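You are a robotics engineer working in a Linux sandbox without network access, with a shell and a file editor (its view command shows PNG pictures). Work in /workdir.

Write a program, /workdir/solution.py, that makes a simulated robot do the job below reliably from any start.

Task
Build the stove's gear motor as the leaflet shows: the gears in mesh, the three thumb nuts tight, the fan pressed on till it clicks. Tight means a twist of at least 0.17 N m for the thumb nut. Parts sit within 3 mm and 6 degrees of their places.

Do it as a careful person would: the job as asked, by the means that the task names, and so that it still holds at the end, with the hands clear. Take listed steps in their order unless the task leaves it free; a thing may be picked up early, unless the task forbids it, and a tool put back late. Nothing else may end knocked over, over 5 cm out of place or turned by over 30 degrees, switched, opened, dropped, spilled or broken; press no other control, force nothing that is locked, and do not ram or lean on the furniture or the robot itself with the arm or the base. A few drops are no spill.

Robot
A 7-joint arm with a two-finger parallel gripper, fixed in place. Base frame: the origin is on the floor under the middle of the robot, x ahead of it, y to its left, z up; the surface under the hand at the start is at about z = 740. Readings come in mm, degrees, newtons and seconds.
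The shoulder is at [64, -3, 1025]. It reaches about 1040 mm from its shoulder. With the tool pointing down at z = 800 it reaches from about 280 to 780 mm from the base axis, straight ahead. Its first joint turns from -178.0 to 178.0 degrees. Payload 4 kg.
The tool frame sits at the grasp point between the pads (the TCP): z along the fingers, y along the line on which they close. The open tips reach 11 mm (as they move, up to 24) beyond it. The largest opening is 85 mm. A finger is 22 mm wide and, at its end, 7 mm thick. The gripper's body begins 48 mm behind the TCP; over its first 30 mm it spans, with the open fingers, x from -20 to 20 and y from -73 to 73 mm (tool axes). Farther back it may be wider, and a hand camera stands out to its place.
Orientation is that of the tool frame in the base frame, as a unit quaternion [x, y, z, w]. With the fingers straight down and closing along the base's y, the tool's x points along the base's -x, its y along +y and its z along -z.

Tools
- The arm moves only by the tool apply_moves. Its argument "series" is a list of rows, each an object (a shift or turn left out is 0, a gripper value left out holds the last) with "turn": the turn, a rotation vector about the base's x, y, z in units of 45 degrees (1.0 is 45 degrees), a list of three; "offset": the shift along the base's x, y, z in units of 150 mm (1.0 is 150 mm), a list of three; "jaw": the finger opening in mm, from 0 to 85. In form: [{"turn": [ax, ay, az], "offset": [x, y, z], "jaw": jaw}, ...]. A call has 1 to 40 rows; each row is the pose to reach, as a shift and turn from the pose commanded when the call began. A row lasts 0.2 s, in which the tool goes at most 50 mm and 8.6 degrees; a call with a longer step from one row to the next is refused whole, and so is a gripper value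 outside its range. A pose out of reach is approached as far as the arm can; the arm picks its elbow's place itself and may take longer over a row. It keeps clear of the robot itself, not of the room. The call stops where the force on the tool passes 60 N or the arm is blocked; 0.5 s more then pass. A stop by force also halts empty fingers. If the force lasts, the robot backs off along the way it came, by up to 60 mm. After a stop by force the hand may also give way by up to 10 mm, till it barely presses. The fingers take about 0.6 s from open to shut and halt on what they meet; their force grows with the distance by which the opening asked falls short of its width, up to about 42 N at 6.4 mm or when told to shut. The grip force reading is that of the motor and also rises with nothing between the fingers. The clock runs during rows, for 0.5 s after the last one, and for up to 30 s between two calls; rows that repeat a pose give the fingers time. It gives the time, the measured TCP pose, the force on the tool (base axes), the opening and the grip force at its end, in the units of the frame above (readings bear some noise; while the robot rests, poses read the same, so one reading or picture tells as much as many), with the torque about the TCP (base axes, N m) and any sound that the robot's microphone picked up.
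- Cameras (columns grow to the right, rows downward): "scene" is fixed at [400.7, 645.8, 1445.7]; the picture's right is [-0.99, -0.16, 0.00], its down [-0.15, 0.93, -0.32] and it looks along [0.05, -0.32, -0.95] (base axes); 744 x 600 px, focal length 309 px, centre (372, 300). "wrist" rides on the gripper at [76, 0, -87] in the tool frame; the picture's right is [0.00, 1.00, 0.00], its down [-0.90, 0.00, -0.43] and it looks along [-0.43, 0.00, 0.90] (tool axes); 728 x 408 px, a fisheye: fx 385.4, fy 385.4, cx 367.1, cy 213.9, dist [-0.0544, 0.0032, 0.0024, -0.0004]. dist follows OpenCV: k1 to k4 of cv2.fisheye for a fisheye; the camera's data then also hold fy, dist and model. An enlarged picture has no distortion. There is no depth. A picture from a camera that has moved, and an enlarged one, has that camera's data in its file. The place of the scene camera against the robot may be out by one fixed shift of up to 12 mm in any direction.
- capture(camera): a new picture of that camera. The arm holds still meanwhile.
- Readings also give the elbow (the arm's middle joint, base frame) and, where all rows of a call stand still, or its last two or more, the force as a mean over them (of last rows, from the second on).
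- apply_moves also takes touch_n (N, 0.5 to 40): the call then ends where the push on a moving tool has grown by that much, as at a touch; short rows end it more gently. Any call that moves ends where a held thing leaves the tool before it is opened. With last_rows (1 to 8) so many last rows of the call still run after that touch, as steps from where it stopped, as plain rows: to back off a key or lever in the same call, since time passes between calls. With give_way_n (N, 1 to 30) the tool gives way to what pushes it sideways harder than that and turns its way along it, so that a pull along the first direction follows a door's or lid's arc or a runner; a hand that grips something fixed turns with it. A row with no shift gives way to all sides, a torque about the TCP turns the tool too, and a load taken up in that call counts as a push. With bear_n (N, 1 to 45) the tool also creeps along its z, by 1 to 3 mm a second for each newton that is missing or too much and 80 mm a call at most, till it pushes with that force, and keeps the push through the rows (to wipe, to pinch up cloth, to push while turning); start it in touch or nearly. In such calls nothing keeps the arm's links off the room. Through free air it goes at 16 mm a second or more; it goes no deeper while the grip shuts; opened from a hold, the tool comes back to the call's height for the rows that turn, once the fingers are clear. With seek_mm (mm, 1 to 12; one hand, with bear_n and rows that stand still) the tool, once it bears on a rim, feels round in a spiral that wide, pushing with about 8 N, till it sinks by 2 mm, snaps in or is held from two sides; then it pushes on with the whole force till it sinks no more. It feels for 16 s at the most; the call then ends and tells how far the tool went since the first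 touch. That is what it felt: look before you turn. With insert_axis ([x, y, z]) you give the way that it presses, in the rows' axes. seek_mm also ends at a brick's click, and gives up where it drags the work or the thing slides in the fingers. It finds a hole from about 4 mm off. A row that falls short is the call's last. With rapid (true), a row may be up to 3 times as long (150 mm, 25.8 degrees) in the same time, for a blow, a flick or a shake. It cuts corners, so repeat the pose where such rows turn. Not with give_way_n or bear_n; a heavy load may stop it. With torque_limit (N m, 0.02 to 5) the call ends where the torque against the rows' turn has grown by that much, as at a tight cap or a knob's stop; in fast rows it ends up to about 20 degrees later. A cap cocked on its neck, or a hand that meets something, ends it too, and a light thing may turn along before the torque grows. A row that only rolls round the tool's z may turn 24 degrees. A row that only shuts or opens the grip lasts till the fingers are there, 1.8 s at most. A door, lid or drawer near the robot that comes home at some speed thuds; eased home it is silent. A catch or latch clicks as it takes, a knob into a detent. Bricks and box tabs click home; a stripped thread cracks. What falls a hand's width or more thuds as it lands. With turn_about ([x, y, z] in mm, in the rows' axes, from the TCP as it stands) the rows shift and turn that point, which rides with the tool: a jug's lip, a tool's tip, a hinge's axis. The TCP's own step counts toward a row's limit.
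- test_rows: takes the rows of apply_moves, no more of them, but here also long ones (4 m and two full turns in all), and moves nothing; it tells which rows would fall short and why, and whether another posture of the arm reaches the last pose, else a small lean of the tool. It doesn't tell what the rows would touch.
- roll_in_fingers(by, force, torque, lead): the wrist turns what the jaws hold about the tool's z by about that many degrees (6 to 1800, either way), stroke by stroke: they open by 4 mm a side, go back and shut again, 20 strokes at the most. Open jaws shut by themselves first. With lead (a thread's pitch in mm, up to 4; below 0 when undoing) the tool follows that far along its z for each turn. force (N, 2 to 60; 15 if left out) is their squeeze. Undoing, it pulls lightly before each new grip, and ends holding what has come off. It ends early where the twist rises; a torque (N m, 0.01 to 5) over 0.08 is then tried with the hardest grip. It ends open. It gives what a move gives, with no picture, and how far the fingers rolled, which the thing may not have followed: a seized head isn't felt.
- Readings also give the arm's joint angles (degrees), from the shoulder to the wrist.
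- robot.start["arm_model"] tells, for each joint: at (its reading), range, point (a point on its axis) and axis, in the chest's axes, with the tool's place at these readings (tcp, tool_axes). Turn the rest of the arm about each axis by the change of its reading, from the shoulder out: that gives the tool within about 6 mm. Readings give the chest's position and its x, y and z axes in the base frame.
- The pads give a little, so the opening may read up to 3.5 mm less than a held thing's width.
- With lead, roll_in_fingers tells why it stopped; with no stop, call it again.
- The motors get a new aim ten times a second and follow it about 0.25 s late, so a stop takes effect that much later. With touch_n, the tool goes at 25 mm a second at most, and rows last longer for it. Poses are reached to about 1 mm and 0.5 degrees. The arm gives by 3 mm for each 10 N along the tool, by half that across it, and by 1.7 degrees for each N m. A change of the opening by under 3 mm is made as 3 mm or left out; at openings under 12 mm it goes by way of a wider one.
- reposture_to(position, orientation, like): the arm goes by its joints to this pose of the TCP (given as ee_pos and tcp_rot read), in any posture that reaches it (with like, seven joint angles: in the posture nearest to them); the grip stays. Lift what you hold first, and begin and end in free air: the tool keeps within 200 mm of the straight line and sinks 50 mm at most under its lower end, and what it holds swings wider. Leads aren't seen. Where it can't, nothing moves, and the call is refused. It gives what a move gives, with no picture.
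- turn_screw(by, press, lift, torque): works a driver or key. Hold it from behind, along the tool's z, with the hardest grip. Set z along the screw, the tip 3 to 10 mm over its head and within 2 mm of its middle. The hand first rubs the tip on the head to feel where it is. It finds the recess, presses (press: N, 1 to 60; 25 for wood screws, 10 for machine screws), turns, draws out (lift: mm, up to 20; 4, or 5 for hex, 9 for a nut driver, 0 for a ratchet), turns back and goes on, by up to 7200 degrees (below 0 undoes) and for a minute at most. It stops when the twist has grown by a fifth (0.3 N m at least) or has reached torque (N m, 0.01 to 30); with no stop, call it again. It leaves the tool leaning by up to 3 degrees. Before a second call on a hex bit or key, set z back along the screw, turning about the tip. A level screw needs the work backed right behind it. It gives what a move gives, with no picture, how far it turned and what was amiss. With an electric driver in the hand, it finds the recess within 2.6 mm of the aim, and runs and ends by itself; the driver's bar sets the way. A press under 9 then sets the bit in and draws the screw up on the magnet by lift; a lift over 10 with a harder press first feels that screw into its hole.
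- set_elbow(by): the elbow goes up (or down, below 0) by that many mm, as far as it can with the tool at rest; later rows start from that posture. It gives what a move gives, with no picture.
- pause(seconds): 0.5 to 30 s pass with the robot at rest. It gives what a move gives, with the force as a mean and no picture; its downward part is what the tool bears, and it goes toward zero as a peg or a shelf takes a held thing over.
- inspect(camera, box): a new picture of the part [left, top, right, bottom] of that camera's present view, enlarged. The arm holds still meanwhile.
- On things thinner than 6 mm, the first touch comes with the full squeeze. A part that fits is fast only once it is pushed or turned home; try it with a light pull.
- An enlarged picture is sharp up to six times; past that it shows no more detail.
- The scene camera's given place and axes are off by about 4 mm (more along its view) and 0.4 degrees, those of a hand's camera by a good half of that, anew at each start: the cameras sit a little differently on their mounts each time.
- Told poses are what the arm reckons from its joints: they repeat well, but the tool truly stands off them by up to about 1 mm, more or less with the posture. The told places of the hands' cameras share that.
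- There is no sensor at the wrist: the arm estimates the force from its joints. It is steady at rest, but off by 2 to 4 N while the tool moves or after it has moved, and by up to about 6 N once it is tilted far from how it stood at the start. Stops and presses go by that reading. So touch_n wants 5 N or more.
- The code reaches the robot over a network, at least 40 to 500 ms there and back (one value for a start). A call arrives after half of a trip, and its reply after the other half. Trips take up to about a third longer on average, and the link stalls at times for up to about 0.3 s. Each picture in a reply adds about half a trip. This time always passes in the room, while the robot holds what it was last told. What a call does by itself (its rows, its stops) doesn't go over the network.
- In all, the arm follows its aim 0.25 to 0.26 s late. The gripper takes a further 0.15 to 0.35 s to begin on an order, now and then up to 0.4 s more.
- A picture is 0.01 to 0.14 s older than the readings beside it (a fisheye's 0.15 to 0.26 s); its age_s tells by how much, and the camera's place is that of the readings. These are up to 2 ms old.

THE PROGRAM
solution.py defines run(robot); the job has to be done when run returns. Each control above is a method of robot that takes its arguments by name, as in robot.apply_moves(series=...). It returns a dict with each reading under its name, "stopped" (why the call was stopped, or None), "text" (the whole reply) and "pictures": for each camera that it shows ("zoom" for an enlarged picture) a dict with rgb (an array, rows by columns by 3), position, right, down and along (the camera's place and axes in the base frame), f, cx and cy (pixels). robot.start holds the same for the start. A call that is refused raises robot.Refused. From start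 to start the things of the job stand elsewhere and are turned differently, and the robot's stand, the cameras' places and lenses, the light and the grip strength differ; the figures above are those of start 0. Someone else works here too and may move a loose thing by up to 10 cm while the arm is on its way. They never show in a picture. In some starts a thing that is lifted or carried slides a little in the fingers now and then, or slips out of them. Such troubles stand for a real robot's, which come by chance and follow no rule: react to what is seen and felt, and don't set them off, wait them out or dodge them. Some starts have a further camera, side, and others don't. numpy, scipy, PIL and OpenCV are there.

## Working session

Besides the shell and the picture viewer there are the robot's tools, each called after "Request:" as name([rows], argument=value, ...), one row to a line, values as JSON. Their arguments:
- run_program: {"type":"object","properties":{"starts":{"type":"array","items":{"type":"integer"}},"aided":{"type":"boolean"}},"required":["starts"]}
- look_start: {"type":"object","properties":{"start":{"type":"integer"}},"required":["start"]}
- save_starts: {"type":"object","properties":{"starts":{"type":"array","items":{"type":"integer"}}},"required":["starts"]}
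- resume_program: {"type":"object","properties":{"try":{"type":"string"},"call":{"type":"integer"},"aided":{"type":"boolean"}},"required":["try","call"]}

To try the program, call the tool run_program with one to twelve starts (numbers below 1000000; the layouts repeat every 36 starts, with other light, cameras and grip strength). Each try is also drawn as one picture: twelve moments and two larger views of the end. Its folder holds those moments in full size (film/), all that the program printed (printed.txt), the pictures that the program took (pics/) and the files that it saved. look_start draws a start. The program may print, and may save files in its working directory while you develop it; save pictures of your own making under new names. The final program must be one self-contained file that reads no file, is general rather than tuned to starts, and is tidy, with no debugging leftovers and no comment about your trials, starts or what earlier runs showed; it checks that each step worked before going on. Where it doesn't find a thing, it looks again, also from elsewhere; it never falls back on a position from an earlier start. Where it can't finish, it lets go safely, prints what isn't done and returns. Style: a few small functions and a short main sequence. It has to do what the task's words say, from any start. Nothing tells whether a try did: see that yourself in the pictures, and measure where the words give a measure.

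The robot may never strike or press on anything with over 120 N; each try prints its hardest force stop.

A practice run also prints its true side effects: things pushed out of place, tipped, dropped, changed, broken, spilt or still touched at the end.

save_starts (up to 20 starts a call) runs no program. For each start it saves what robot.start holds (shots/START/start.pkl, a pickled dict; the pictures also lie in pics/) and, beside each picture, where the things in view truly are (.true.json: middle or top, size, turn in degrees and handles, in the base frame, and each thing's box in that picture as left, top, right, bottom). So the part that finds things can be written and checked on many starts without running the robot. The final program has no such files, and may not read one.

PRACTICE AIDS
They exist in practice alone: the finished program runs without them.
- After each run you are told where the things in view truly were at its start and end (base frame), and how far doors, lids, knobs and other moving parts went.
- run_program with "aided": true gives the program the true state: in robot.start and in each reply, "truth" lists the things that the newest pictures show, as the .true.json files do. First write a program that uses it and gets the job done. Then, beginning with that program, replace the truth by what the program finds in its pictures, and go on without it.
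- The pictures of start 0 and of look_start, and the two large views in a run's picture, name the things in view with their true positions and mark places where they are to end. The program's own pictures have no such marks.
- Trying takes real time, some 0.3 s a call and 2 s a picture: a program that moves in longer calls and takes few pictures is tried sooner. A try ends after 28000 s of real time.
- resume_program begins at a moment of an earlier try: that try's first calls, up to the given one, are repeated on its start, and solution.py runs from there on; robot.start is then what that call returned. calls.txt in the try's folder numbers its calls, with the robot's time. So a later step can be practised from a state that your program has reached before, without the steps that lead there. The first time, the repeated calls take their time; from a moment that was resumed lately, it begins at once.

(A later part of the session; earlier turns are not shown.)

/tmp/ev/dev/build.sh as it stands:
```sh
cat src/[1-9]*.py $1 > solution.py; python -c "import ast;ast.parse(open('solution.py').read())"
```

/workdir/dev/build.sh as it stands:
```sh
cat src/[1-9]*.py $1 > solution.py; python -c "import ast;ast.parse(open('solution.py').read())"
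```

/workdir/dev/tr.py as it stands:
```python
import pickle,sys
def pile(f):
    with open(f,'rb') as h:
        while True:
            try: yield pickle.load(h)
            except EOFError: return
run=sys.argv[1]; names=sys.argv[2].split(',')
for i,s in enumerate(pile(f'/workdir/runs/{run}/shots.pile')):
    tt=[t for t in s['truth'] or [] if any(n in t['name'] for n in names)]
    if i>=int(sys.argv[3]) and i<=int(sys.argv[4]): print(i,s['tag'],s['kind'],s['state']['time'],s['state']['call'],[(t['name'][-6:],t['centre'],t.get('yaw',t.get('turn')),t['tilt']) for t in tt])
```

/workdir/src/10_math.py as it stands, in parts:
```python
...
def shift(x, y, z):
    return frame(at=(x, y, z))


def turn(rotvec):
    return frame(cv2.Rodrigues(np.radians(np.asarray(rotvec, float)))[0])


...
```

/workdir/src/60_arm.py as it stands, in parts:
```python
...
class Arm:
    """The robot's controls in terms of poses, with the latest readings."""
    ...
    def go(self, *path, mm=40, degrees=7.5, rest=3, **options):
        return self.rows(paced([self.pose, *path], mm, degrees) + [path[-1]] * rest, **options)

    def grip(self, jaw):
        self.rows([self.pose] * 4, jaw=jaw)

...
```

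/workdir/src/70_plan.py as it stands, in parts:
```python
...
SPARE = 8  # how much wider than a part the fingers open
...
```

View /workdir/view/a.png

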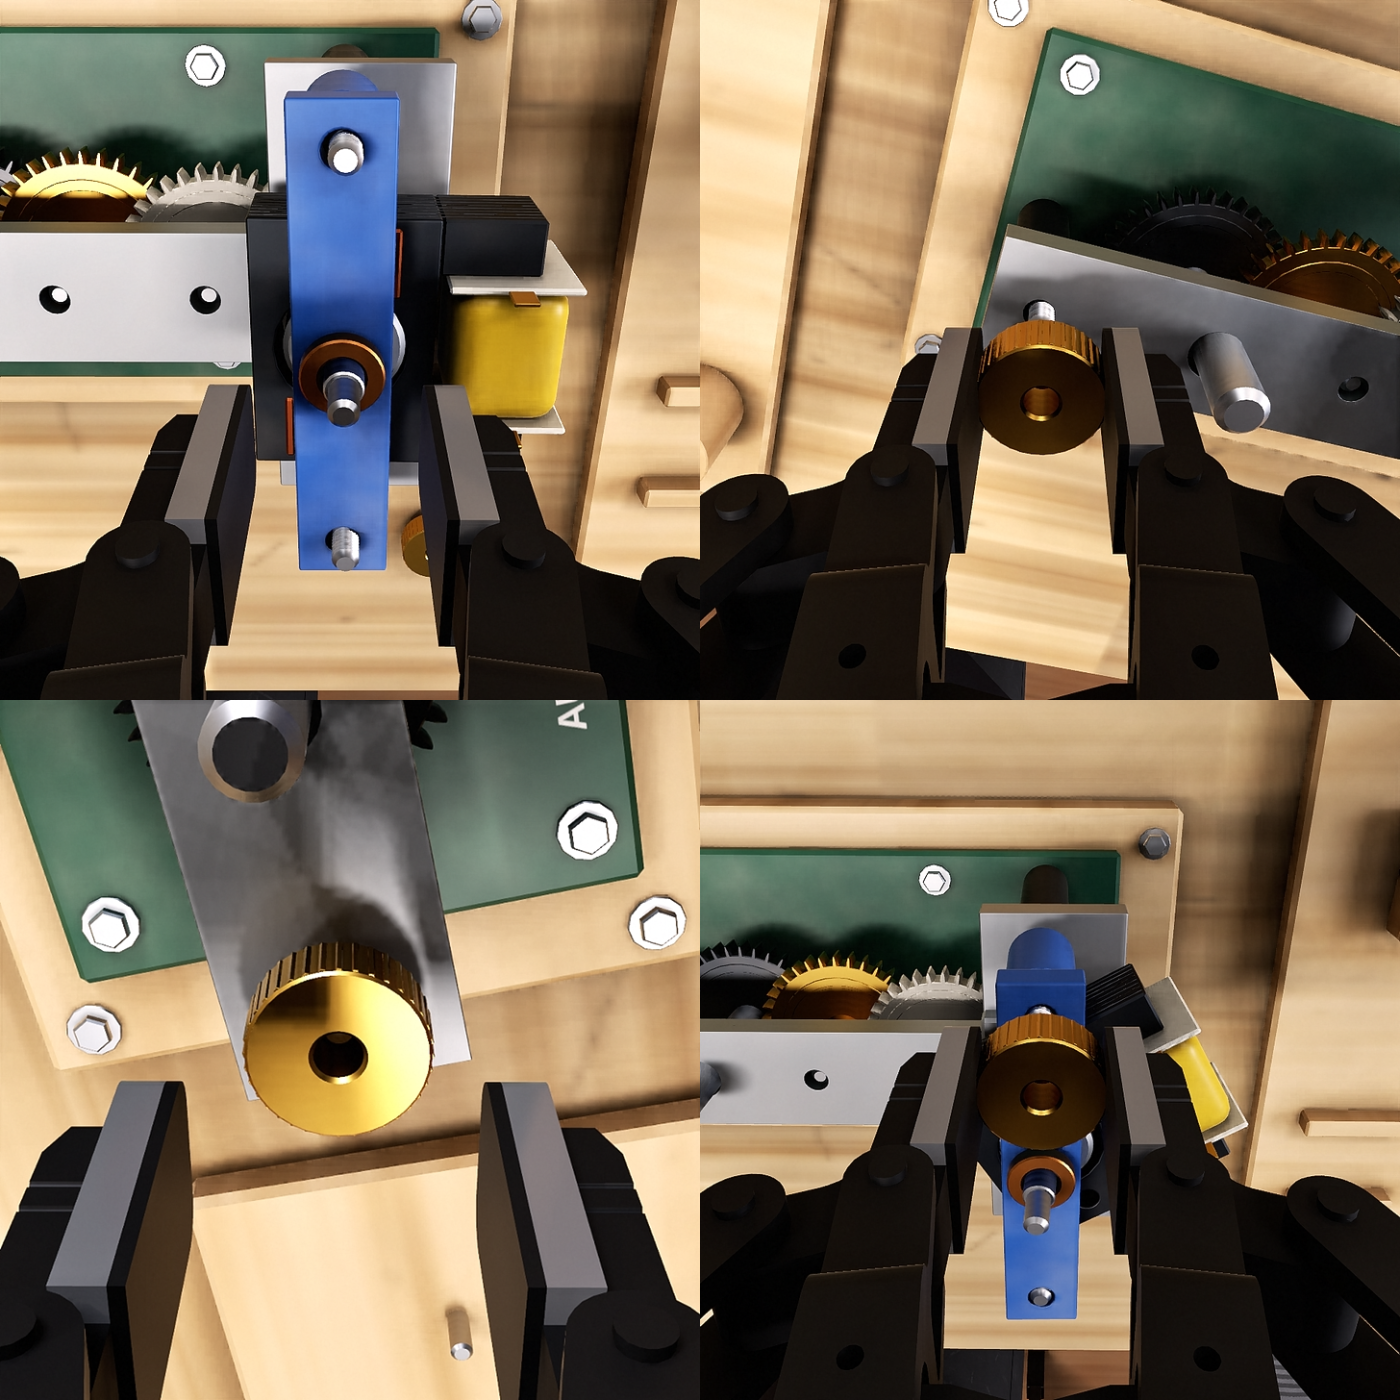

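```bash
cd /workdir; cat > dev/x2.py <<'E'

def run(robot):
    print(robot.start['time'],robot.start['ee_pos'],robot.start['joint angles'],robot.start['text'][-300:])
E
sh dev/build.sh dev/x2.py; python - <<'E'
import cv2,numpy as np,glob
ims=[cv2.resize(cv2.imread(f)[130:240,190:320],None,fx=5,fy=5,interpolation=cv2.INTER_CUBIC) for f in sorted(glob.glob('runs/021_start56/film/*.png'))[8:11]]
cv2.imwrite('view/a.png',np.hstack(ims))
E
```

```text
(no output)
```

Request:
resume_program(try="021_start56", call=500, aided=true)

```text
start 56: the program ran to its end; ended at 1179 s after 0 calls; force stops 0; side effects: none; picture: runs/023_start56/film.png
truly, at the start (base frame, mm): flanged bush middle [361.0, 505.0, 747.0], turned 126.0 degrees; output gear middle [213.0, 571.0, 792.0], turned 70.0 degrees; brass gear middle [204.0, 707.0, 759.0], turned 95.0 degrees; nylon gear middle [128.0, 366.0, 753.0], turned 41.0 degrees; spacer sleeve middle [326.0, 581.0, 748.0], turned 134.0 degrees; spacer sleeve middle [281.0, 469.0, 777.0], turned 161.0 degrees; spacer sleeve middle [286.0, 309.0, 765.0], turned -99.0 degrees; motor rotor middle [237.0, 332.0, 780.0], turned 54.0 degrees; top plate middle [651.0, 208.0, 775.0], turned -45.0 degrees; motor coil middle [484.0, 119.0, 769.0], turned -68.0 degrees; bearing bridge middle [554.0, 335.0, 759.0], turned -13.0 degrees; thumb nut middle [400.0, 192.0, 747.0], turned -129.0 degrees; thumb nut middle [544.0, 0.0, 751.0], turned 45.0 degrees; thumb nut middle [658.0, 63.0, 759.0], turned -79.0 degrees; cooling fan middle [709.0, -53.0, 750.0], turned 79.0 degrees
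truly, at the end (base frame, mm): output gear middle [400.0, 392.0, 807.0], turned 42.0 degrees; brass gear middle [426.0, 367.0, 796.0], turned 114.0 degrees; nylon gear middle [451.0, 340.0, 801.0], turned 12.0 degrees; spacer sleeve middle [443.0, 286.0, 789.0], turned -176.0 degrees; spacer sleeve middle [368.0, 423.0, 789.0], turned -169.0 degrees; spacer sleeve middle [506.0, 348.0, 789.0], turned -117.0 degrees; motor rotor middle [474.0, 317.0, 835.0], turned 87.0 degrees; top plate middle [425.0, 366.0, 826.0], turned -45.0 degrees; motor coil middle [484.0, 307.0, 839.0], turned -46.0 degrees; bearing bridge middle [474.0, 318.0, 842.0], turned -45.0 degrees; thumb nut middle [369.0, 423.0, 831.0], turned -125.0 degrees; thumb nut middle [544.0, 0.0, 751.0], turned 45.0 degrees; thumb nut middle [658.0, 63.0, 759.0], turned -79.0 degrees; cooling fan middle [709.0, -53.0, 750.0], turned 79.0 degrees; peg board middle [187.0, 536.0, 761.0], turned -46.0 degrees; gear motor leaflet middle [751.0, 494.0, 873.0], turned -45.0 degrees
1179.0 [368.9, 422.9, 852.8] [76.5, 44.2, 39.5, 87.3, -30.8, 59.7, -169.7]  0.35, 1.17]
ft_torque: [-0.13, -0.14, 0.22]
grip_width: 37.2
grasp_force: 0.2
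joint angles: [76.5, 44.2, 39.5, 87.3, -30.8, 59.7, -169.7]
elbow: [136.0, 286.8, 1324.2]
chest position: [0.0, 0.0, 1024.7]
chest axes: [[1.0, 0.0, 0.0], [0.0, 1.0, 0.0], [0.0, 0.0, 1.0]]
fingers rolled: 890.0
strokes: 6
```

View /workdir/view/a.png

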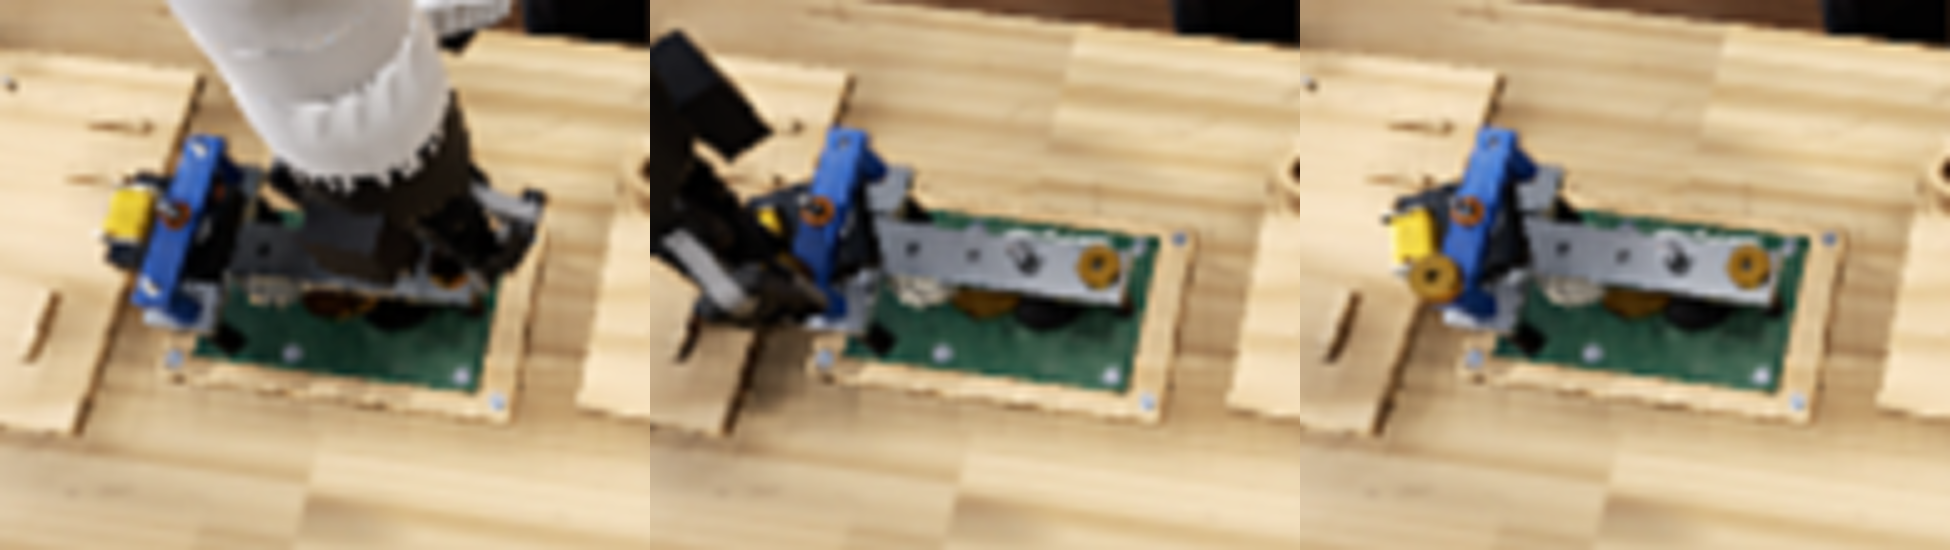

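Request:
resume_program(try="021_start56", call=502, aided=true)

```text
start 56: the program ran to its end; ended at 1220 s after 0 calls; force stops 0; side effects: gm nut1 is still touched; picture: runs/024_start56/film.png
truly, at the start (base frame, mm): flanged bush middle [361.0, 505.0, 747.0], turned 126.0 degrees; output gear middle [213.0, 571.0, 792.0], turned 70.0 degrees; brass gear middle [204.0, 707.0, 759.0], turned 95.0 degrees; nylon gear middle [128.0, 366.0, 753.0], turned 41.0 degrees; spacer sleeve middle [326.0, 581.0, 748.0], turned 134.0 degrees; spacer sleeve middle [281.0, 469.0, 777.0], turned 161.0 degrees; spacer sleeve middle [286.0, 309.0, 765.0], turned -99.0 degrees; motor rotor middle [237.0, 332.0, 780.0], turned 54.0 degrees; top plate middle [651.0, 208.0, 775.0], turned -45.0 degrees; motor coil middle [484.0, 119.0, 769.0], turned -68.0 degrees; bearing bridge middle [554.0, 335.0, 759.0], turned -13.0 degrees; thumb nut middle [400.0, 192.0, 747.0], turned -129.0 degrees; thumb nut middle [544.0, 0.0, 751.0], turned 45.0 degrees; thumb nut middle [658.0, 63.0, 759.0], turned -79.0 degrees; cooling fan middle [709.0, -53.0, 750.0], turned 79.0 degrees
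truly, at the end (base frame, mm): output gear middle [400.0, 392.0, 807.0], turned 42.0 degrees; brass gear middle [426.0, 367.0, 796.0], turned 114.0 degrees; nylon gear middle [451.0, 340.0, 801.0], turned 12.0 degrees; spacer sleeve middle [443.0, 286.0, 790.0], turned -176.0 degrees; spacer sleeve middle [368.0, 423.0, 789.0], turned -169.0 degrees; spacer sleeve middle [506.0, 348.0, 789.0], turned -117.0 degrees; motor rotor middle [474.0, 317.0, 835.0], turned 87.0 degrees; top plate middle [425.0, 366.0, 826.0], turned -45.0 degrees; motor coil middle [484.0, 307.0, 839.0], turned -46.0 degrees; bearing bridge middle [474.0, 318.0, 842.0], turned -45.0 degrees; thumb nut middle [369.0, 423.0, 830.0], turned -93.0 degrees; thumb nut middle [544.0, 0.0, 751.0], turned 45.0 degrees; thumb nut middle [658.0, 63.0, 759.0], turned -79.0 degrees; cooling fan middle [709.0, -53.0, 750.0], turned 79.0 degrees; peg board middle [187.0, 536.0, 761.0], turned -46.0 degrees; gear motor leaflet middle [751.0, 494.0, 873.0], turned -45.0 degrees
1220.3 [369.0, 422.5, 852.0] [62.2, 40.4, 14.4, 86.4, -11.5, 54.9, -92.2] -0.06, -0.4, 0.07]
grip_width: 24.0
grasp_force: 41.2
joint angles: [62.2, 40.4, 14.4, 86.4, -11.5, 54.9, -92.2]
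elbow: [193.0, 239.8, 1344.2]
joints allow a turn about the tool's z of: [120.0, -320.0]
chest position: [0.0, 0.0, 1024.7]
chest axes: [[1.0, 0.0, 0.0], [0.0, 1.0, 0.0], [0.0, 0.0, 1.0]]
```

```bash
cd /workdir; cat > dev/x1.py <<'E'

def run(robot):
    def show(tag):
        r=robot.capture(camera='scene')
        print(tag,arm.reply['ft_torque'],arm.reply['wrist_force'],arm.reply['text'].split('chest axes')[1].split('\n')[1:],[(t['name'][-6:],t['centre'],t.get('turn',t.get('yaw')),t['tilt']) for t in r['truth'] if any(n in t['name'] for n in ('coil','bridge','rotor','top','nut')) and t['centre'][2]>800])
    arm=Arm.__new__(Arm); arm.robot=robot; arm.reply=robot.start; arm.heard=[]
    arm.go(arm.pose @ turn(Z * 9), degrees=3); show('turn')
    arm.grip(arm.jaw + SPARE + 1); show('open')
    arm.go(arm.pose @ shift(0, 0, -32), mm=10); show('up')
E
sh dev/build.sh dev/x1.py
```

```text
(no output)
```

Request:
resume_program(try="021_start56", call=502, aided=true)

```text
start 56: the program ran to its end; ended at 1228 s after 6 calls; force stops 0; side effects: none; picture: runs/025_start56/film.png
truly, at the start (base frame, mm): flanged bush middle [361.0, 505.0, 747.0], turned 126.0 degrees; output gear middle [213.0, 571.0, 792.0], turned 70.0 degrees; brass gear middle [204.0, 707.0, 759.0], turned 95.0 degrees; nylon gear middle [128.0, 366.0, 753.0], turned 41.0 degrees; spacer sleeve middle [326.0, 581.0, 748.0], turned 134.0 degrees; spacer sleeve middle [281.0, 469.0, 777.0], turned 161.0 degrees; spacer sleeve middle [286.0, 309.0, 765.0], turned -99.0 degrees; motor rotor middle [237.0, 332.0, 780.0], turned 54.0 degrees; top plate middle [651.0, 208.0, 775.0], turned -45.0 degrees; motor coil middle [484.0, 119.0, 769.0], turned -68.0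 degrees; bearing bridge middle [554.0, 335.0, 759.0], turned -13.0 degrees; thumb nut middle [400.0, 192.0, 747.0], turned -129.0 degrees; thumb nut middle [544.0, 0.0, 751.0], turned 45.0 degrees; thumb nut middle [658.0, 63.0, 759.0], turned -79.0 degrees; cooling fan middle [709.0, -53.0, 750.0], turned 79.0 degrees
truly, at the end (base frame, mm): output gear middle [400.0, 392.0, 807.0], turned 42.0 degrees; brass gear middle [426.0, 367.0, 796.0], turned 115.0 degrees; nylon gear middle [451.0, 341.0, 801.0], turned 11.0 degrees; spacer sleeve middle [443.0, 286.0, 790.0], turned -175.0 degrees; spacer sleeve middle [368.0, 423.0, 789.0], turned -169.0 degrees; spacer sleeve middle [506.0, 348.0, 789.0], turned -117.0 degrees; motor rotor middle [478.0, 318.0, 842.0], turned 107.0 degrees; top plate middle [426.0, 366.0, 826.0], turned -45.0 degrees; motor coil middle [491.0, 313.0, 845.0], turned -17.0 degrees; bearing bridge middle [475.0, 318.0, 849.0], turned -45.0 degrees; thumb nut middle [369.0, 423.0, 830.0], turned -97.0 degrees; thumb nut middle [544.0, 0.0, 751.0], turned 45.0 degrees; thumb nut middle [658.0, 63.0, 759.0], turned -79.0 degrees; cooling fan middle [709.0, -53.0, 750.0], turned 79.0 degrees; peg board middle [187.0, 536.0, 761.0], turned -46.0 degrees; gear motor leaflet middle [751.0, 494.0, 873.0], turned -45.0 degrees
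turn [-0.04, -0.53, 0.28] [-2.3, 0.4, 1.5] [] [(' rotor', [478.0, 318.0, 842.0], 107.0, 5), (' plate', [426.0, 366.0, 826.0], -45.0, 0), ('r coil', [491.0, 313.0, 845.0], -17.0, 6), ('bridge', [475.0, 318.0, 849.0], -45.0, 2), ('mb nut', [369.0, 423.0, 830.0], -97.0, 0)]
open [-0.22, -0.25, 0.05] [-2.4, 0.6, 1.8] [] [(' rotor', [478.0, 318.0, 842.0], 107.0, 5), (' plate', [426.0, 366.0, 826.0], -45.0, 0), ('r coil', [491.0, 313.0, 845.0], -17.0, 6), ('bridge', [475.0, 318.0, 849.0], -45.0, 1), ('mb nut', [369.0, 423.0, 830.0], -97.0, 0)]
up [-0.29, -0.24, 0.0] [-1.4, 1.2, -0.6] [] [(' rotor', [478.0, 318.0, 842.0], 107.0, 5), (' plate', [426.0, 366.0, 826.0], -45.0, 0), ('r coil', [491.0, 313.0, 845.0], -17.0, 6), ('bridge', [475.0, 318.0, 849.0], -45.0, 1), ('mb nut', [369.0, 423.0, 830.0], -97.0, 0)]
```

```bash
cd /workdir; ls runs/005_start7/pics runs/005_start7 view | head -80
```

```text
runs/005_start7:
calls.txt
film
film.png
pics
printed.txt
solution.py

runs/005_start7/pics:
000_scene.json
000_scene.png
000_wrist.json
000_wrist.png
003_wrist.json
003_wrist.png
014_wrist.json
014_wrist.png
018_wrist.json
018_wrist.png
021_wrist.json
021_wrist.png

view:
a.png
b.png
keep.py
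m0.png
m12.png
m18.png
m24.png
m30.png
m36.png
m6.png
o1.txt
o2.txt
```

```bash
cd /workdir; cat runs/005_start7/calls.txt | tr '\n' ';'; ls runs/006_start25/pics runs/004*/pics runs/008*/pics 2>/dev/null | tr '\n' ' '; python - <<'E'
import cv2,glob,numpy as np
ims=[cv2.resize(cv2.imread(f),(728,728)) if cv2.imread(f).shape[0]>500 else cv2.copyMakeBorder(cv2.imread(f),0,320,0,0,0) for f in sorted(glob.glob('runs/005_start7/pics/0[0-9][1-9]_*.png'))]
print([i.shape for i in ims])
cv2.imwrite('view/a.png',np.vstack([np.hstack(ims[:2]),np.hstack(ims[2:4])]))
E
```

```text
1 5.8 s apply_moves;2 5.9 s capture;3 6.2 s inspect;4 6.4 s inspect;5 6.7 s inspect;6 6.9 s inspect;7 7.2 s inspect;8 7.4 s inspect;9 7.6 s inspect;10 7.9 s inspect;11 8.1 s inspect;12 9.9 s apply_moves;13 10.1 s capture;14 10.3 s inspect;15 12.1 s apply_moves;16 12.2 s capture;17 12.4 s inspect;18 15.1 s apply_moves;19 15.2 s capture;20 15.4 s inspect;runs/004_start7/pics: 000_scene.json 000_scene.png 000_wrist.json 000_wrist.png  runs/006_start25/pics: 000_scene.json 000_scene.png 000_wrist.json 000_wrist.png  runs/008_start11/pics: 000_scene.json 000_scene.png 000_wrist.json 000_wrist.png [(728, 728, 3), (728, 728, 3), (728, 728, 3), (728, 728, 3)]
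```

View /workdir/view/a.png

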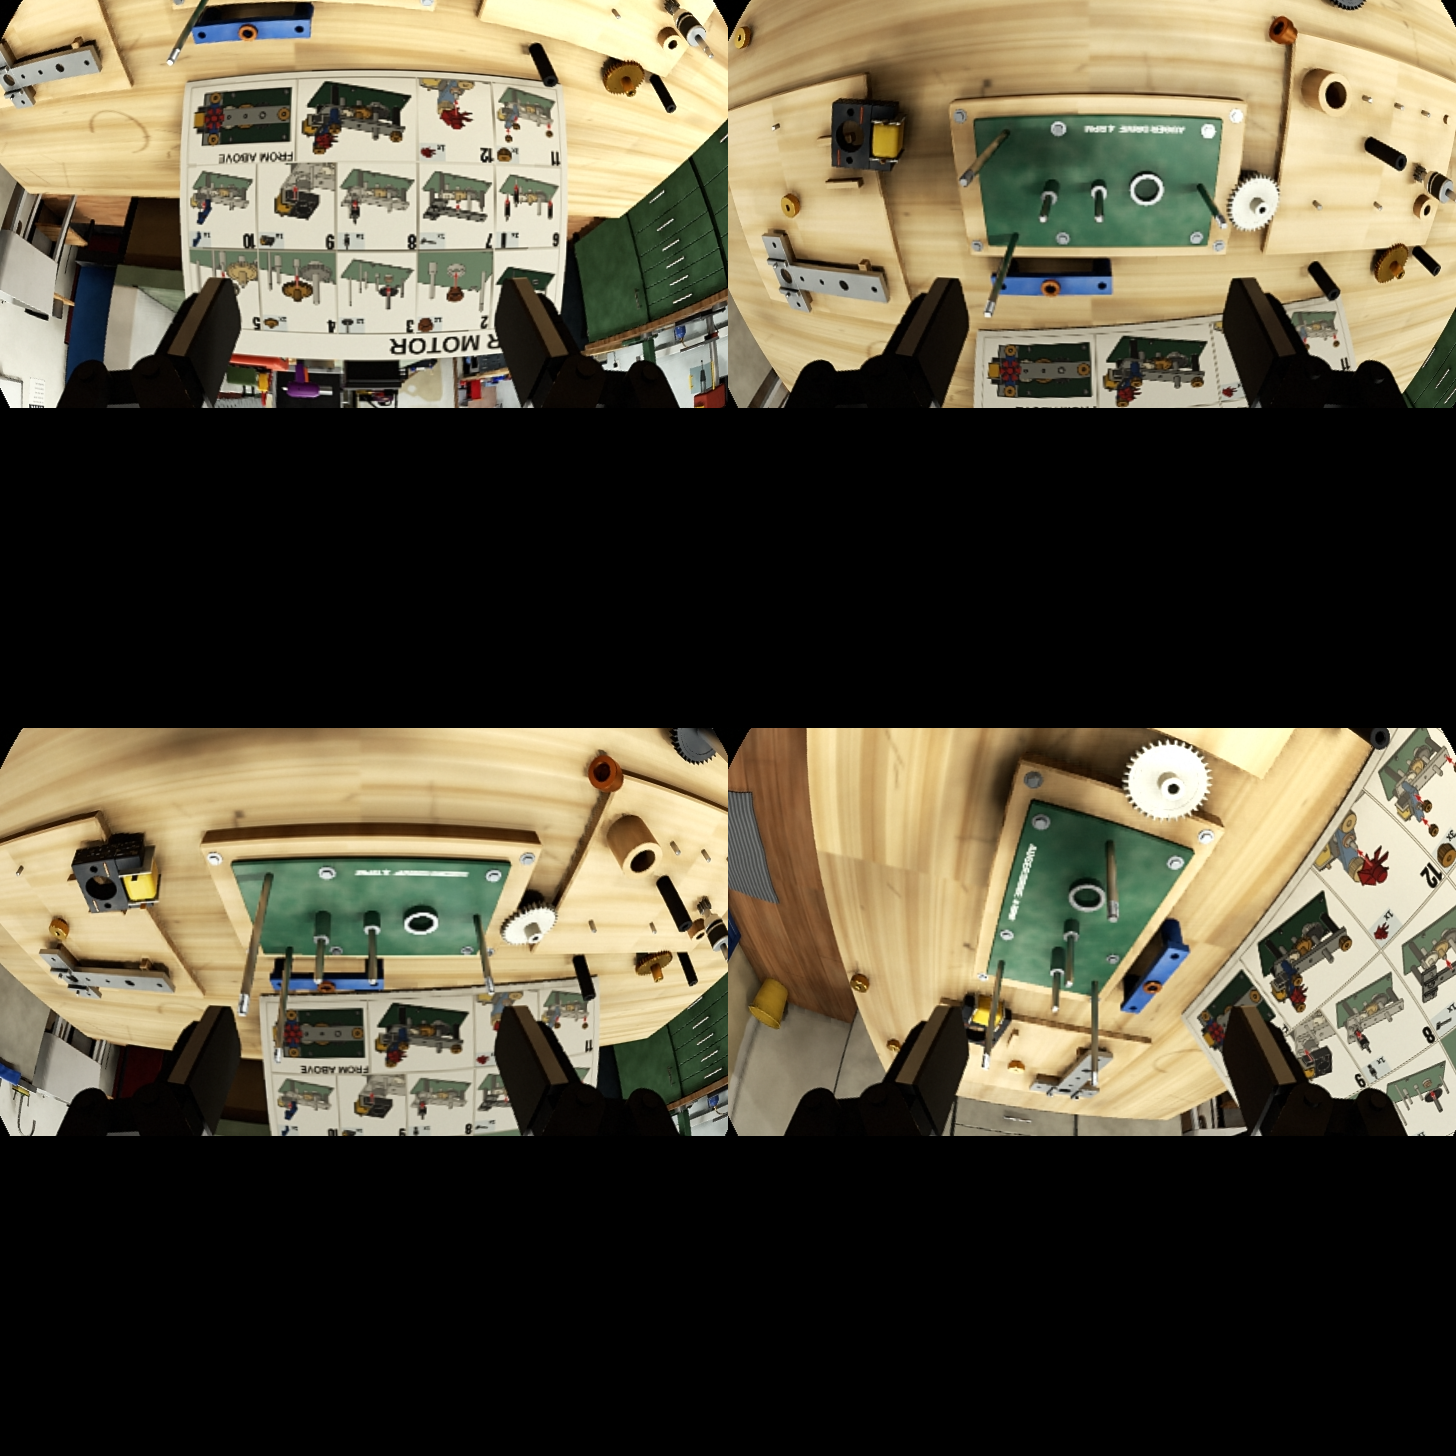

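```bash
cd /workdir; sed -n '/== step 11/,$p' runs/021_start49/log.txt | cut -c1-200 | head -70; python dev/tr.py 021_start49 nut 40 70 | cut -c1-250
```

```text
== step 11 nut t 949.40 call 444
pick nut grip (0.00 0.00 9.7) -22.50 share (0.66 0.72 0.76 0.71) moved 0.43 tilt 0.00 z 740.00
 set down (544.1 12.2 747.2) tilt 0.29 off 0.18 None
 found nut 0.72 at (543.5 12.3 747.2) tilt 0.00 [err 1 0 0 t0]
pick nut grip (0.00 0.00 9.7) 0.00 share (0.79 0.74 0.72 0.70) moved 0.12 tilt 0.00 z 740.00
 sight share 0.75 0.75 slid (-0.41 0.10 -0.02) (0.00 -0.06 0.00) host (0.19 -0.30 -0.00)
  above off (-0.24 0.28 10.5) F -0.50 jaw 24.30 
  lowered off (-0.72 0.44 5.9) F -0.50 jaw 24.30 
  roll -1.70 37.10 fingers rolled: 920.0 | strokes: 6
  roll -3.60 36.50 fingers rolled: 900.0 | strokes: 6
  roll -4.80 36.50 fingers rolled: 322.0 | strokes: 4 | stopped: the twist at the wrist rose to the torque asked for
  last turn 0.04 0.43 40.70
 seated share 0.70 off 0.60 [err 0 -0 1 t0]
== step 12 nut t 1226.20 call 499
pick nut grip (0.00 0.00 9.7) 0.00 share (0.78 0.68 0.82 0.66) moved 0.62 tilt 0.00 z 740.00
 sight share 0.72 0.75 slid (-0.64 -0.13 -0.01) (-0.00 -0.07 -0.00) host (0.04 0.10 -0.00)
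  above off (0.20 0.27 10.7) F 0.80 jaw 24.30 
  lowered off (-0.09 0.35 6.6) F 0.90 jaw 24.30 
  roll -2.30 37.10 fingers rolled: 890.0 | strokes: 6
  roll -4.10 37.10 fingers rolled: 900.0 | strokes: 6
  roll -4.50 36.50 fingers rolled: 373.0 | strokes: 5 | stopped: the twist at the wrist rose to the torque asked for
  last turn 0.13 0.20 40.90
 seated share 0.76 off 0.55 [err 0 0 0 t0]
== step 13 nut t 1454.60 call 524
pick nut grip (0.00 0.00 9.7) -75.00 share (0.79 0.72 0.69 0.59) moved 0.41 tilt 62.19 z 748.53
TROUBLE a part slipped from the fingers jaw 0.00 at (844.6 -225.1 819.1) t 1477.00
 found nut 0.67 at (877.1 -228.2 752.5) tilt 89.33 [err 0 -0 -0 t90]
TROUBLE there is no way to take the nut jaw 85.10 at (783.5 -254.4 908.6) t 1502.30
 found nut 0.67 at (877.0 -228.3 752.4) tilt 89.53 [err -0 -0 -1 t90]
TROUBLE there is no way to take the nut jaw 85.10 at (810.6 -221.5 910.8) t 1525.60
 found nut 0.67 at (877.1 -228.0 752.5) tilt 91.31 [err 0 -0 -0 t90]
TROUBLE there is no way to take the nut jaw 85.10 at (828.5 -178.3 909.4) t 1548.00
 found nut 0.67 at (876.9 -228.3 752.6) tilt 88.91 [err -0 -0 -0 t90]
TROUBLE there is no way to take the nut jaw 85.10 at (836.3 -159.0 903.8) t 1573.00
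 found nut 0.67 at (877.0 -228.2 753.0) tilt 90.79 [err 0 -0 -0 t90]
TROUBLE there is no way to take the nut jaw 85.10 at (797.7 -180.2 895.5) t 1595.30
 found nut 0.68 at (877.1 -228.2 752.4) tilt 88.41 [err 0 -0 -1 t90]
TROUBLE there is no way to take the nut jaw 85.10 at (777.5 -186.4 884.9) t 1622.20
 found nut 0.71 at (876.9 -228.3 752.6) tilt 89.57 [err -0 -0 -0 t90]
TROUBLE there is no way to take the nut jaw 85.10 at (788.9 -240.2 899.3) t 1648.00
 found nut 0.66 at (877.2 -228.1 752.2) tilt 90.81 [err 0 -0 -1 t90]
TROUBLE there is no way to take the nut jaw 85.10 at (807.3 -258.4 906.2) t 1671.90
 found nut 0.71 at (877.0 -228.2 752.2) tilt 89.12 [err 0 -0 -1 t90]
TROUBLE there is no way to take the nut jaw 85.10 at (819.3 -237.9 914.4) t 1699.90
 found nut 0.67 at (877.4 -228.2 752.2) tilt 89.97 [err 0 -0 -1 t90]
STOPPED the nut could not be put in
END cpu 263.08 MB 429
40 seated nut 1225.0 498 [('mb nut', [546.0, 246.0, 830.0], 50.0, 0), ('mb nut', [646.0, -149.0, 747.0], -20.0, 0), ('mb nut', [845.0, -219.0, 752.0], -82.0, 63)]
41 pick nut 1237.3 503 [('mb nut', [546.0, 246.0, 830.0], 50.0, 0), ('mb nut', [646.0, -149.0, 747.0], -20.0, 0), ('mb nut', [845.0, -219.0, 752.0], -82.0, 63)]
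42 sight nut 1252.7 511 [('mb nut', [546.0, 246.0, 830.0], 50.0, 0), ('mb nut', [683.0, 171.0, 886.0], -35.0, 0), ('mb nut', [845.0, -219.0, 752.0], -82.0, 63)]
43 seated nut 1453.4 523 [('mb nut', [546.0, 246.0, 830.0], 50.0, 0), ('mb nut', [683.0, 171.0, 865.0], -60.0, 0), ('mb nut', [845.0, -219.0, 752.0], -82.0, 63)]
44 pick nut 1464.2 528 [('mb nut', [546.0, 246.0, 830.0], 50.0, 0), ('mb nut', [683.0, 171.0, 865.0], -60.0, 0), ('mb nut', [845.0, -219.0, 752.0], -82.0, 63)]
```

```bash
cd /workdir; cat src/10_math.py src/20_shape.py; cat dev/t12.py
```

```text
import contextlib
import copy
import functools
import itertools

import cv2
import numpy as np
from numpy.lib.stride_tricks import sliding_window_view
from scipy import linalg, ndimage
from scipy.spatial.transform import Rotation

# ---------------------------------------------------------------- frames (mm, degrees)

X, Y, Z = np.eye(3)
TABLE = 740.0


def unit(v):
    return v / np.maximum(np.linalg.norm(v, axis=-1, keepdims=True), 1e-12)


def frame(rot=np.eye(3), at=(0, 0, 0)):
    pose = np.eye(4)
    pose[:3, :3], pose[:3, 3] = rot, at
    return pose


def shift(x, y, z):
    return frame(at=(x, y, z))


def turn(rotvec):
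    return frame(cv2.Rodrigues(np.radians(np.asarray(rotvec, float)))[0])


def inverse(pose):
    return frame(pose[:3, :3].T, -pose[:3, :3].T @ pose[:3, 3])


def carry(pose, points):
    return np.asarray(points, float) @ pose[:3, :3].T + pose[:3, 3]


def moved(pose, by):
    return shift(*by) @ pose


def nudged(pose, x):
    """The pose shifted by x[:3] and turned by x[3:6] along its own axes."""
    return pose @ frame(turn(x[3:6])[:3, :3], x[:3])


def turn_between(a, b):
    """The rotation vector, in the outer frame, that takes pose a's axes to pose b's."""
    return Rotation.from_matrix(b[:3, :3] @ a[:3, :3].T).as_rotvec(degrees=True)


def angle(a, b):
    return np.degrees(np.arccos(np.clip(unit(a) @ unit(b), -1, 1)))


def tilt(pose):
    return angle(pose[:3, 2], Z)


def angle_about(a, b, axis):
    return np.degrees(np.arctan2(np.cross(a, b) @ axis, a @ b - (a @ axis) * (b @ axis)))


def swing(a, b):
    """The least turn that takes direction a to direction b."""
    axis = np.cross(a, b)
    if np.linalg.norm(axis) < 1e-9:
        axis = np.cross(a, X if abs(a[0]) < 0.9 else Y)
    return turn(unit(axis) * angle(a, b))


def heading(azimuth, elevation=0.0):
    a, e = np.radians([azimuth, elevation])
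    return np.array([np.cos(a) * np.cos(e), np.sin(a) * np.cos(e), np.sin(e)])


def bearing(v):
    return np.degrees(np.arctan2(v[1], v[0]))


# ---------------------------------------------------------------- shapes

class Shape:
    """Upright rods (x, y, radius, foot, top) and blocks (x0, x1, y0, y1, z0, z1) with their edges.

    rings (x, y, radius, z) and paths (lists of corners) are further edges on them;
    cores are rods that hide what is behind them but show no clean edge themselves;
    fringes are rods that neither hide nor show, round teeth and blades.
    """

    def __init__(self, rods=(), blocks=(), rings=(), paths=(), cores=(), fringes=(), pitch=1.5):
        self.pitch = pitch
        self.shafts = np.array(rods, float).reshape(-1, 5)
        self.rods = np.array([*rods, *cores], float).reshape(-1, 5)
        self.bulk = np.array([*rods, *cores, *fringes], float).reshape(-1, 5)
        self.blocks = np.array(blocks, float).reshape(-1, 3, 2)
        rims = [(x, y, r, z) for x, y, r, *ends in rods for z in ends]
        lines = [pair for path in paths for pair in zip(path, path[1:])]
        for block in self.blocks:
            corners = np.array(list(itertools.product(*block)))
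            lines += [(a, b) for a, b in itertools.combinations(corners, 2) if (a != b).sum() == 1]
        pieces = [self.ring(*ring) for ring in [*rims, *rings]] + [self.line(*pair) for pair in lines]
        self.points, self.tangents = map(np.vstack, zip(*pieces))
        self.hull = np.vstack([self.points] + [self.ring(x, y, r, z)[0] for x, y, r, *ends in [*cores, *fringes] for z in ends])
        self.low, self.high = self.hull.min(0), self.hull.max(0)

    def ring(self, x, y, r, z):
        a = np.linspace(0, 2 * np.pi, max(12, int(2 * np.pi * r / self.pitch)), endpoint=False)
        c, s = np.cos(a), np.sin(a)
        return np.c_[x + r * c, y + r * s, z + 0 * a], np.c_[-s, c, 0 * a]

    def line(self, a, b):
        a, b = np.asarray(a, float), np.asarray(b, float)
        n = max(1, int(np.linalg.norm(b - a) / self.pitch))
        return a + np.outer((np.arange(n) + 0.5) / n, b - a), np.tile(unit(b - a), (n, 1))

    def distance(self, points):
        """How far each point is from the nearest solid; below zero inside."""
        p = points[:, None]
        rods = np.stack([np.linalg.norm(p[..., :2] - self.bulk[:, :2], axis=2) - self.bulk[:, 2],
                         np.maximum(self.bulk[:, 3] - p[..., 2], p[..., 2] - self.bulk[:, 4])], 2)
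        blocks = np.maximum(self.blocks[..., 0] - p, p - self.blocks[..., 1])
        return np.hstack([np.linalg.norm(d.clip(0), axis=2) + d.max(2).clip(None, 0) for d in (rods, blocks)]).min(1)

    def nearest(self, points):
        """How near any of the points comes, up to 30 mm."""
        close = points[((points > self.low - 30) & (points < self.high + 30)).all(1)]
        return min(30, self.distance(close).min()) if len(close) else 30

    def hides(self, points, eye, skin=-0.15):
        """Which points have one of the solids, grown by skin, between them and the eye."""
        p, d = points[:, None], (eye - points)[:, None] + 1e-9
        a, b = (self.blocks[..., 0] - skin - p) / d, (self.blocks[..., 1] + skin - p) / d
        by_block = np.minimum(a, b).max(2).clip(0) < np.maximum(a, b).min(2).clip(None, 1)
        q, flat = p[..., :2] - self.rods[:, :2], (d[..., :2] ** 2).sum(2)
        mid = -(q * d[..., :2]).sum(2) / flat
        half = np.sqrt((mid ** 2 - ((q ** 2).sum(2) - (self.rods[:, 2] + skin) ** 2) / flat).clip(0))
        a, b = (self.rods[:, 3] - skin - p[..., 2]) / d[..., 2], (self.rods[:, 4] + skin - p[..., 2]) / d[..., 2]
        enter = np.maximum(mid - half, np.minimum(a, b)).clip(0)
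        leave = np.minimum(mid + half, np.maximum(a, b)).clip(None, 1)
        return by_block.any(1) | (enter < leave).any(1)

    def edges(self, eye, every=1):
        """The edge points that show from the eye, with their tangents."""
        pieces = [(self.points, self.tangents)]
        for x, y, r, foot, top in self.shafts:
            away = np.hypot(eye[0] - x, eye[1] - y)
            if away > 1.5 * r:
                for side in (-1, 1):
                    a = np.arctan2(eye[1] - y, eye[0] - x) + side * np.arccos(r / away)
                    xy = (x + r * np.cos(a), y + r * np.sin(a))
                    pieces.append(self.line((*xy, foot), (*xy, top)))
        points, tangents = (np.vstack(piece)[::every] for piece in zip(*pieces))
        shown = ~self.hides(points, eye)
        return points[shown], tangents[shown]



def clearance(shape, pose, things):
    """How near the shape, at that pose, comes to the table or to one of the things (shape, pose)."""
    points = carry(pose, shape.hull)
    low, high = points.min(0) - 30, points.max(0) + 30
    gaps = [points[:, 2].min() - TABLE]
    for other, place in things:
        theirs = carry(place, other.hull)
        if (theirs.max(0) > low).all() and (theirs.min(0) < high).all():
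            gaps += [other.nearest(carry(inverse(place), points)), shape.nearest(carry(inverse(pose), theirs))]
    return min(gaps)
exec(open('dev/ds.py').read())
def truth_bench(s):
    T={}
    for f in glob.glob(f'shots/{s}/pics/*.true.json'):
        d=json.load(open(f))
        for t in (d if isinstance(d,list) else d.get('things',d)): T[(t['name'],tuple(t['centre']))]=t
    _,base=spot_base(View(load(f'shots/{s}/pics/000_scene.png')))
    b=Bench(base)
    for t in T.values():
        if t['name'] in N and t['tilt']<12:
            k=N[t['name']]; p=shift(*t['centre'])@turn(Z*t['yaw'])@turn(Y*(-8 if k is COIL else 0))@shift(*-k.middle); b.loose.append(Part(k,p))
        if t['name']=='top plate': b.fixtures.append((PARTS_BOARD,shift(*t['centre'][:2],752)@turn(Z*t['yaw'])@shift(31,-72,0)))
    return b
for s in map(int,sys.argv[1:]):
    b=truth_bench(s); out=[]; t0=time.time()
    for st in STEPS:
        ps=[p for p in b.loose if p.kind is st.kind]; seat=b.base@shift(*st.seat)
        if ps:
            part=ps[0]; m=Mover(b,part); pl=m.to_seat(st)
            if not pl:
                pl=m.to_rest(); out.append((st.kind.name,'rest' if pl else 'NONE',int(np.linalg.norm((part.middle-SHOULDER)[:2])),pl and (pl[0].lean,pl[0].cant,pl[0].aside,pl[0].width)))
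            b.loose.remove(part)
        b.fitted.append(Part(st.kind,seat))
    print(s,f'{time.time()-t0:.0f}s',out,flush=True)
```

```bash
cd /workdir; for f in runs/01[2-9]_*/log.txt runs/02[01]_*/log.txt; do n=$(grep -c "^pick" $f); s=$(grep -c "slipped" $f); echo "$(dirname $f | cut -d/ -f2) picks $n slips $s"; grep -B1 -A1 "slipped" $f | cut -c1-130; done 2>/dev/null | grep -v "^--"
```

```text
012_start24 picks 1 slips 0
012_start5 picks 6 slips 0
012_start8 picks 13 slips 0
013_start12 picks 10 slips 0
013_start3 picks 9 slips 0
013_start8 picks 2 slips 0
014_start23 picks 0 slips 0
014_start3 picks 0 slips 0
014_start5 picks 0 slips 0
015_start18 picks 0 slips 0
015_start5 picks 0 slips 0
015_start8 picks 0 slips 0
016_start18 picks 16 slips 1
pick fan grip (0.00 0.00 15.0) 0.00 share (0.80 0.72 0.74 0.71) moved 0.12 tilt 0.00 z 752.00
TROUBLE a part slipped from the fingers jaw 0.00
 found fan share 0.81 at (535.0 278.7 760.9) tilt 0.21
017_start38 picks 19 slips 0
017_start40 picks 10 slips 0
017_start43 picks 19 slips 0
017_start45 picks 16 slips 0
017_start46 picks 13 slips 0
017_start61 picks 18 slips 2
pick brass gear grip (0.00 0.00 27.0) 0.00 share (0.75 0.77 0.80 0.82) moved 0.13 tilt 3.09 z 740.43
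TROUBLE a part slipped from the fingers jaw 0.00 at (409.7 402.0 863.6) t 293.00
 gone brass gear 0.10
pick brass gear grip (0.00 0.00 27.0) 0.00 share (0.78 0.91 0.79) moved 0.40 tilt 4.10 z 740.67
TROUBLE a part slipped from the fingers jaw 0.00 at (368.1 400.2 824.6) t 323.70
 gone brass gear 0.15
017_start62 picks 19 slips 0
017_start65 picks 10 slips 0
019_start40 picks 18 slips 0
020_start45 picks 18 slips 0
020_start46 picks 0 slips 0
020_start48 picks 19 slips 0
020_start49 picks 0 slips 0
020_start51 picks 20 slips 1
pick sleeve grip (0.00 0.00 42.0) 0.00 share (0.80 0.65 0.82) moved 0.75 tilt 0.00 z 740.00
TROUBLE a part slipped from the fingers jaw 0.00 at (507.5 -9.7 895.2) t 728.90
 found sleeve 0.58 at (497.3 20.0 747.2) tilt 90.48 [err -1 0 -1 t90]
020_start55 picks 18 slips 0
020_start57 picks 0 slips 0
020_start63 picks 19 slips 0
020_start64 picks 0 slips 0
020_start65 picks 19 slips 0
020_start67 picks 6 slips 0
020_start71 picks 22 slips 0
021_start46 picks 27 slips 0
021_start49 picks 18 slips 2
pick bush grip (0.00 0.00 11.0) 0.00 share (0.74 0.74 0.68 0.69) moved 0.13 tilt 0.00 z 752.00
TROUBLE a part slipped from the fingers jaw 0.00 at (326.9 392.8 816.0) t 301.90
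 found bush 0.80 at (326.8 392.3 759.2) tilt 0.00 [err -0 0 0 t0]
pick nut grip (0.00 0.00 9.7) -75.00 share (0.79 0.72 0.69 0.59) moved 0.41 tilt 62.19 z 748.53
TROUBLE a part slipped from the fingers jaw 0.00 at (844.6 -225.1 819.1) t 1477.00
 found nut 0.67 at (877.1 -228.2 752.5) tilt 89.33 [err 0 -0 -0 t90]
021_start56 picks 26 slips 0
021_start57 picks 18 slips 0
021_start62 picks 19 slips 0
021_start64 picks 18 slips 0
021_start67 picks 18 slips 1
pick bush grip (0.00 0.00 11.0) 0.00 share (0.77 0.86 0.88 0.78) moved 0.21 tilt 0.00 z 752.00
TROUBLE a part slipped from the fingers jaw 0.00 at (564.0 225.9 808.8) t 329.20
 found bush 0.84 at (563.6 217.9 759.2) tilt 0.00 [err 1 -0 0 t0]
021_start68 picks 18 slips 0
```

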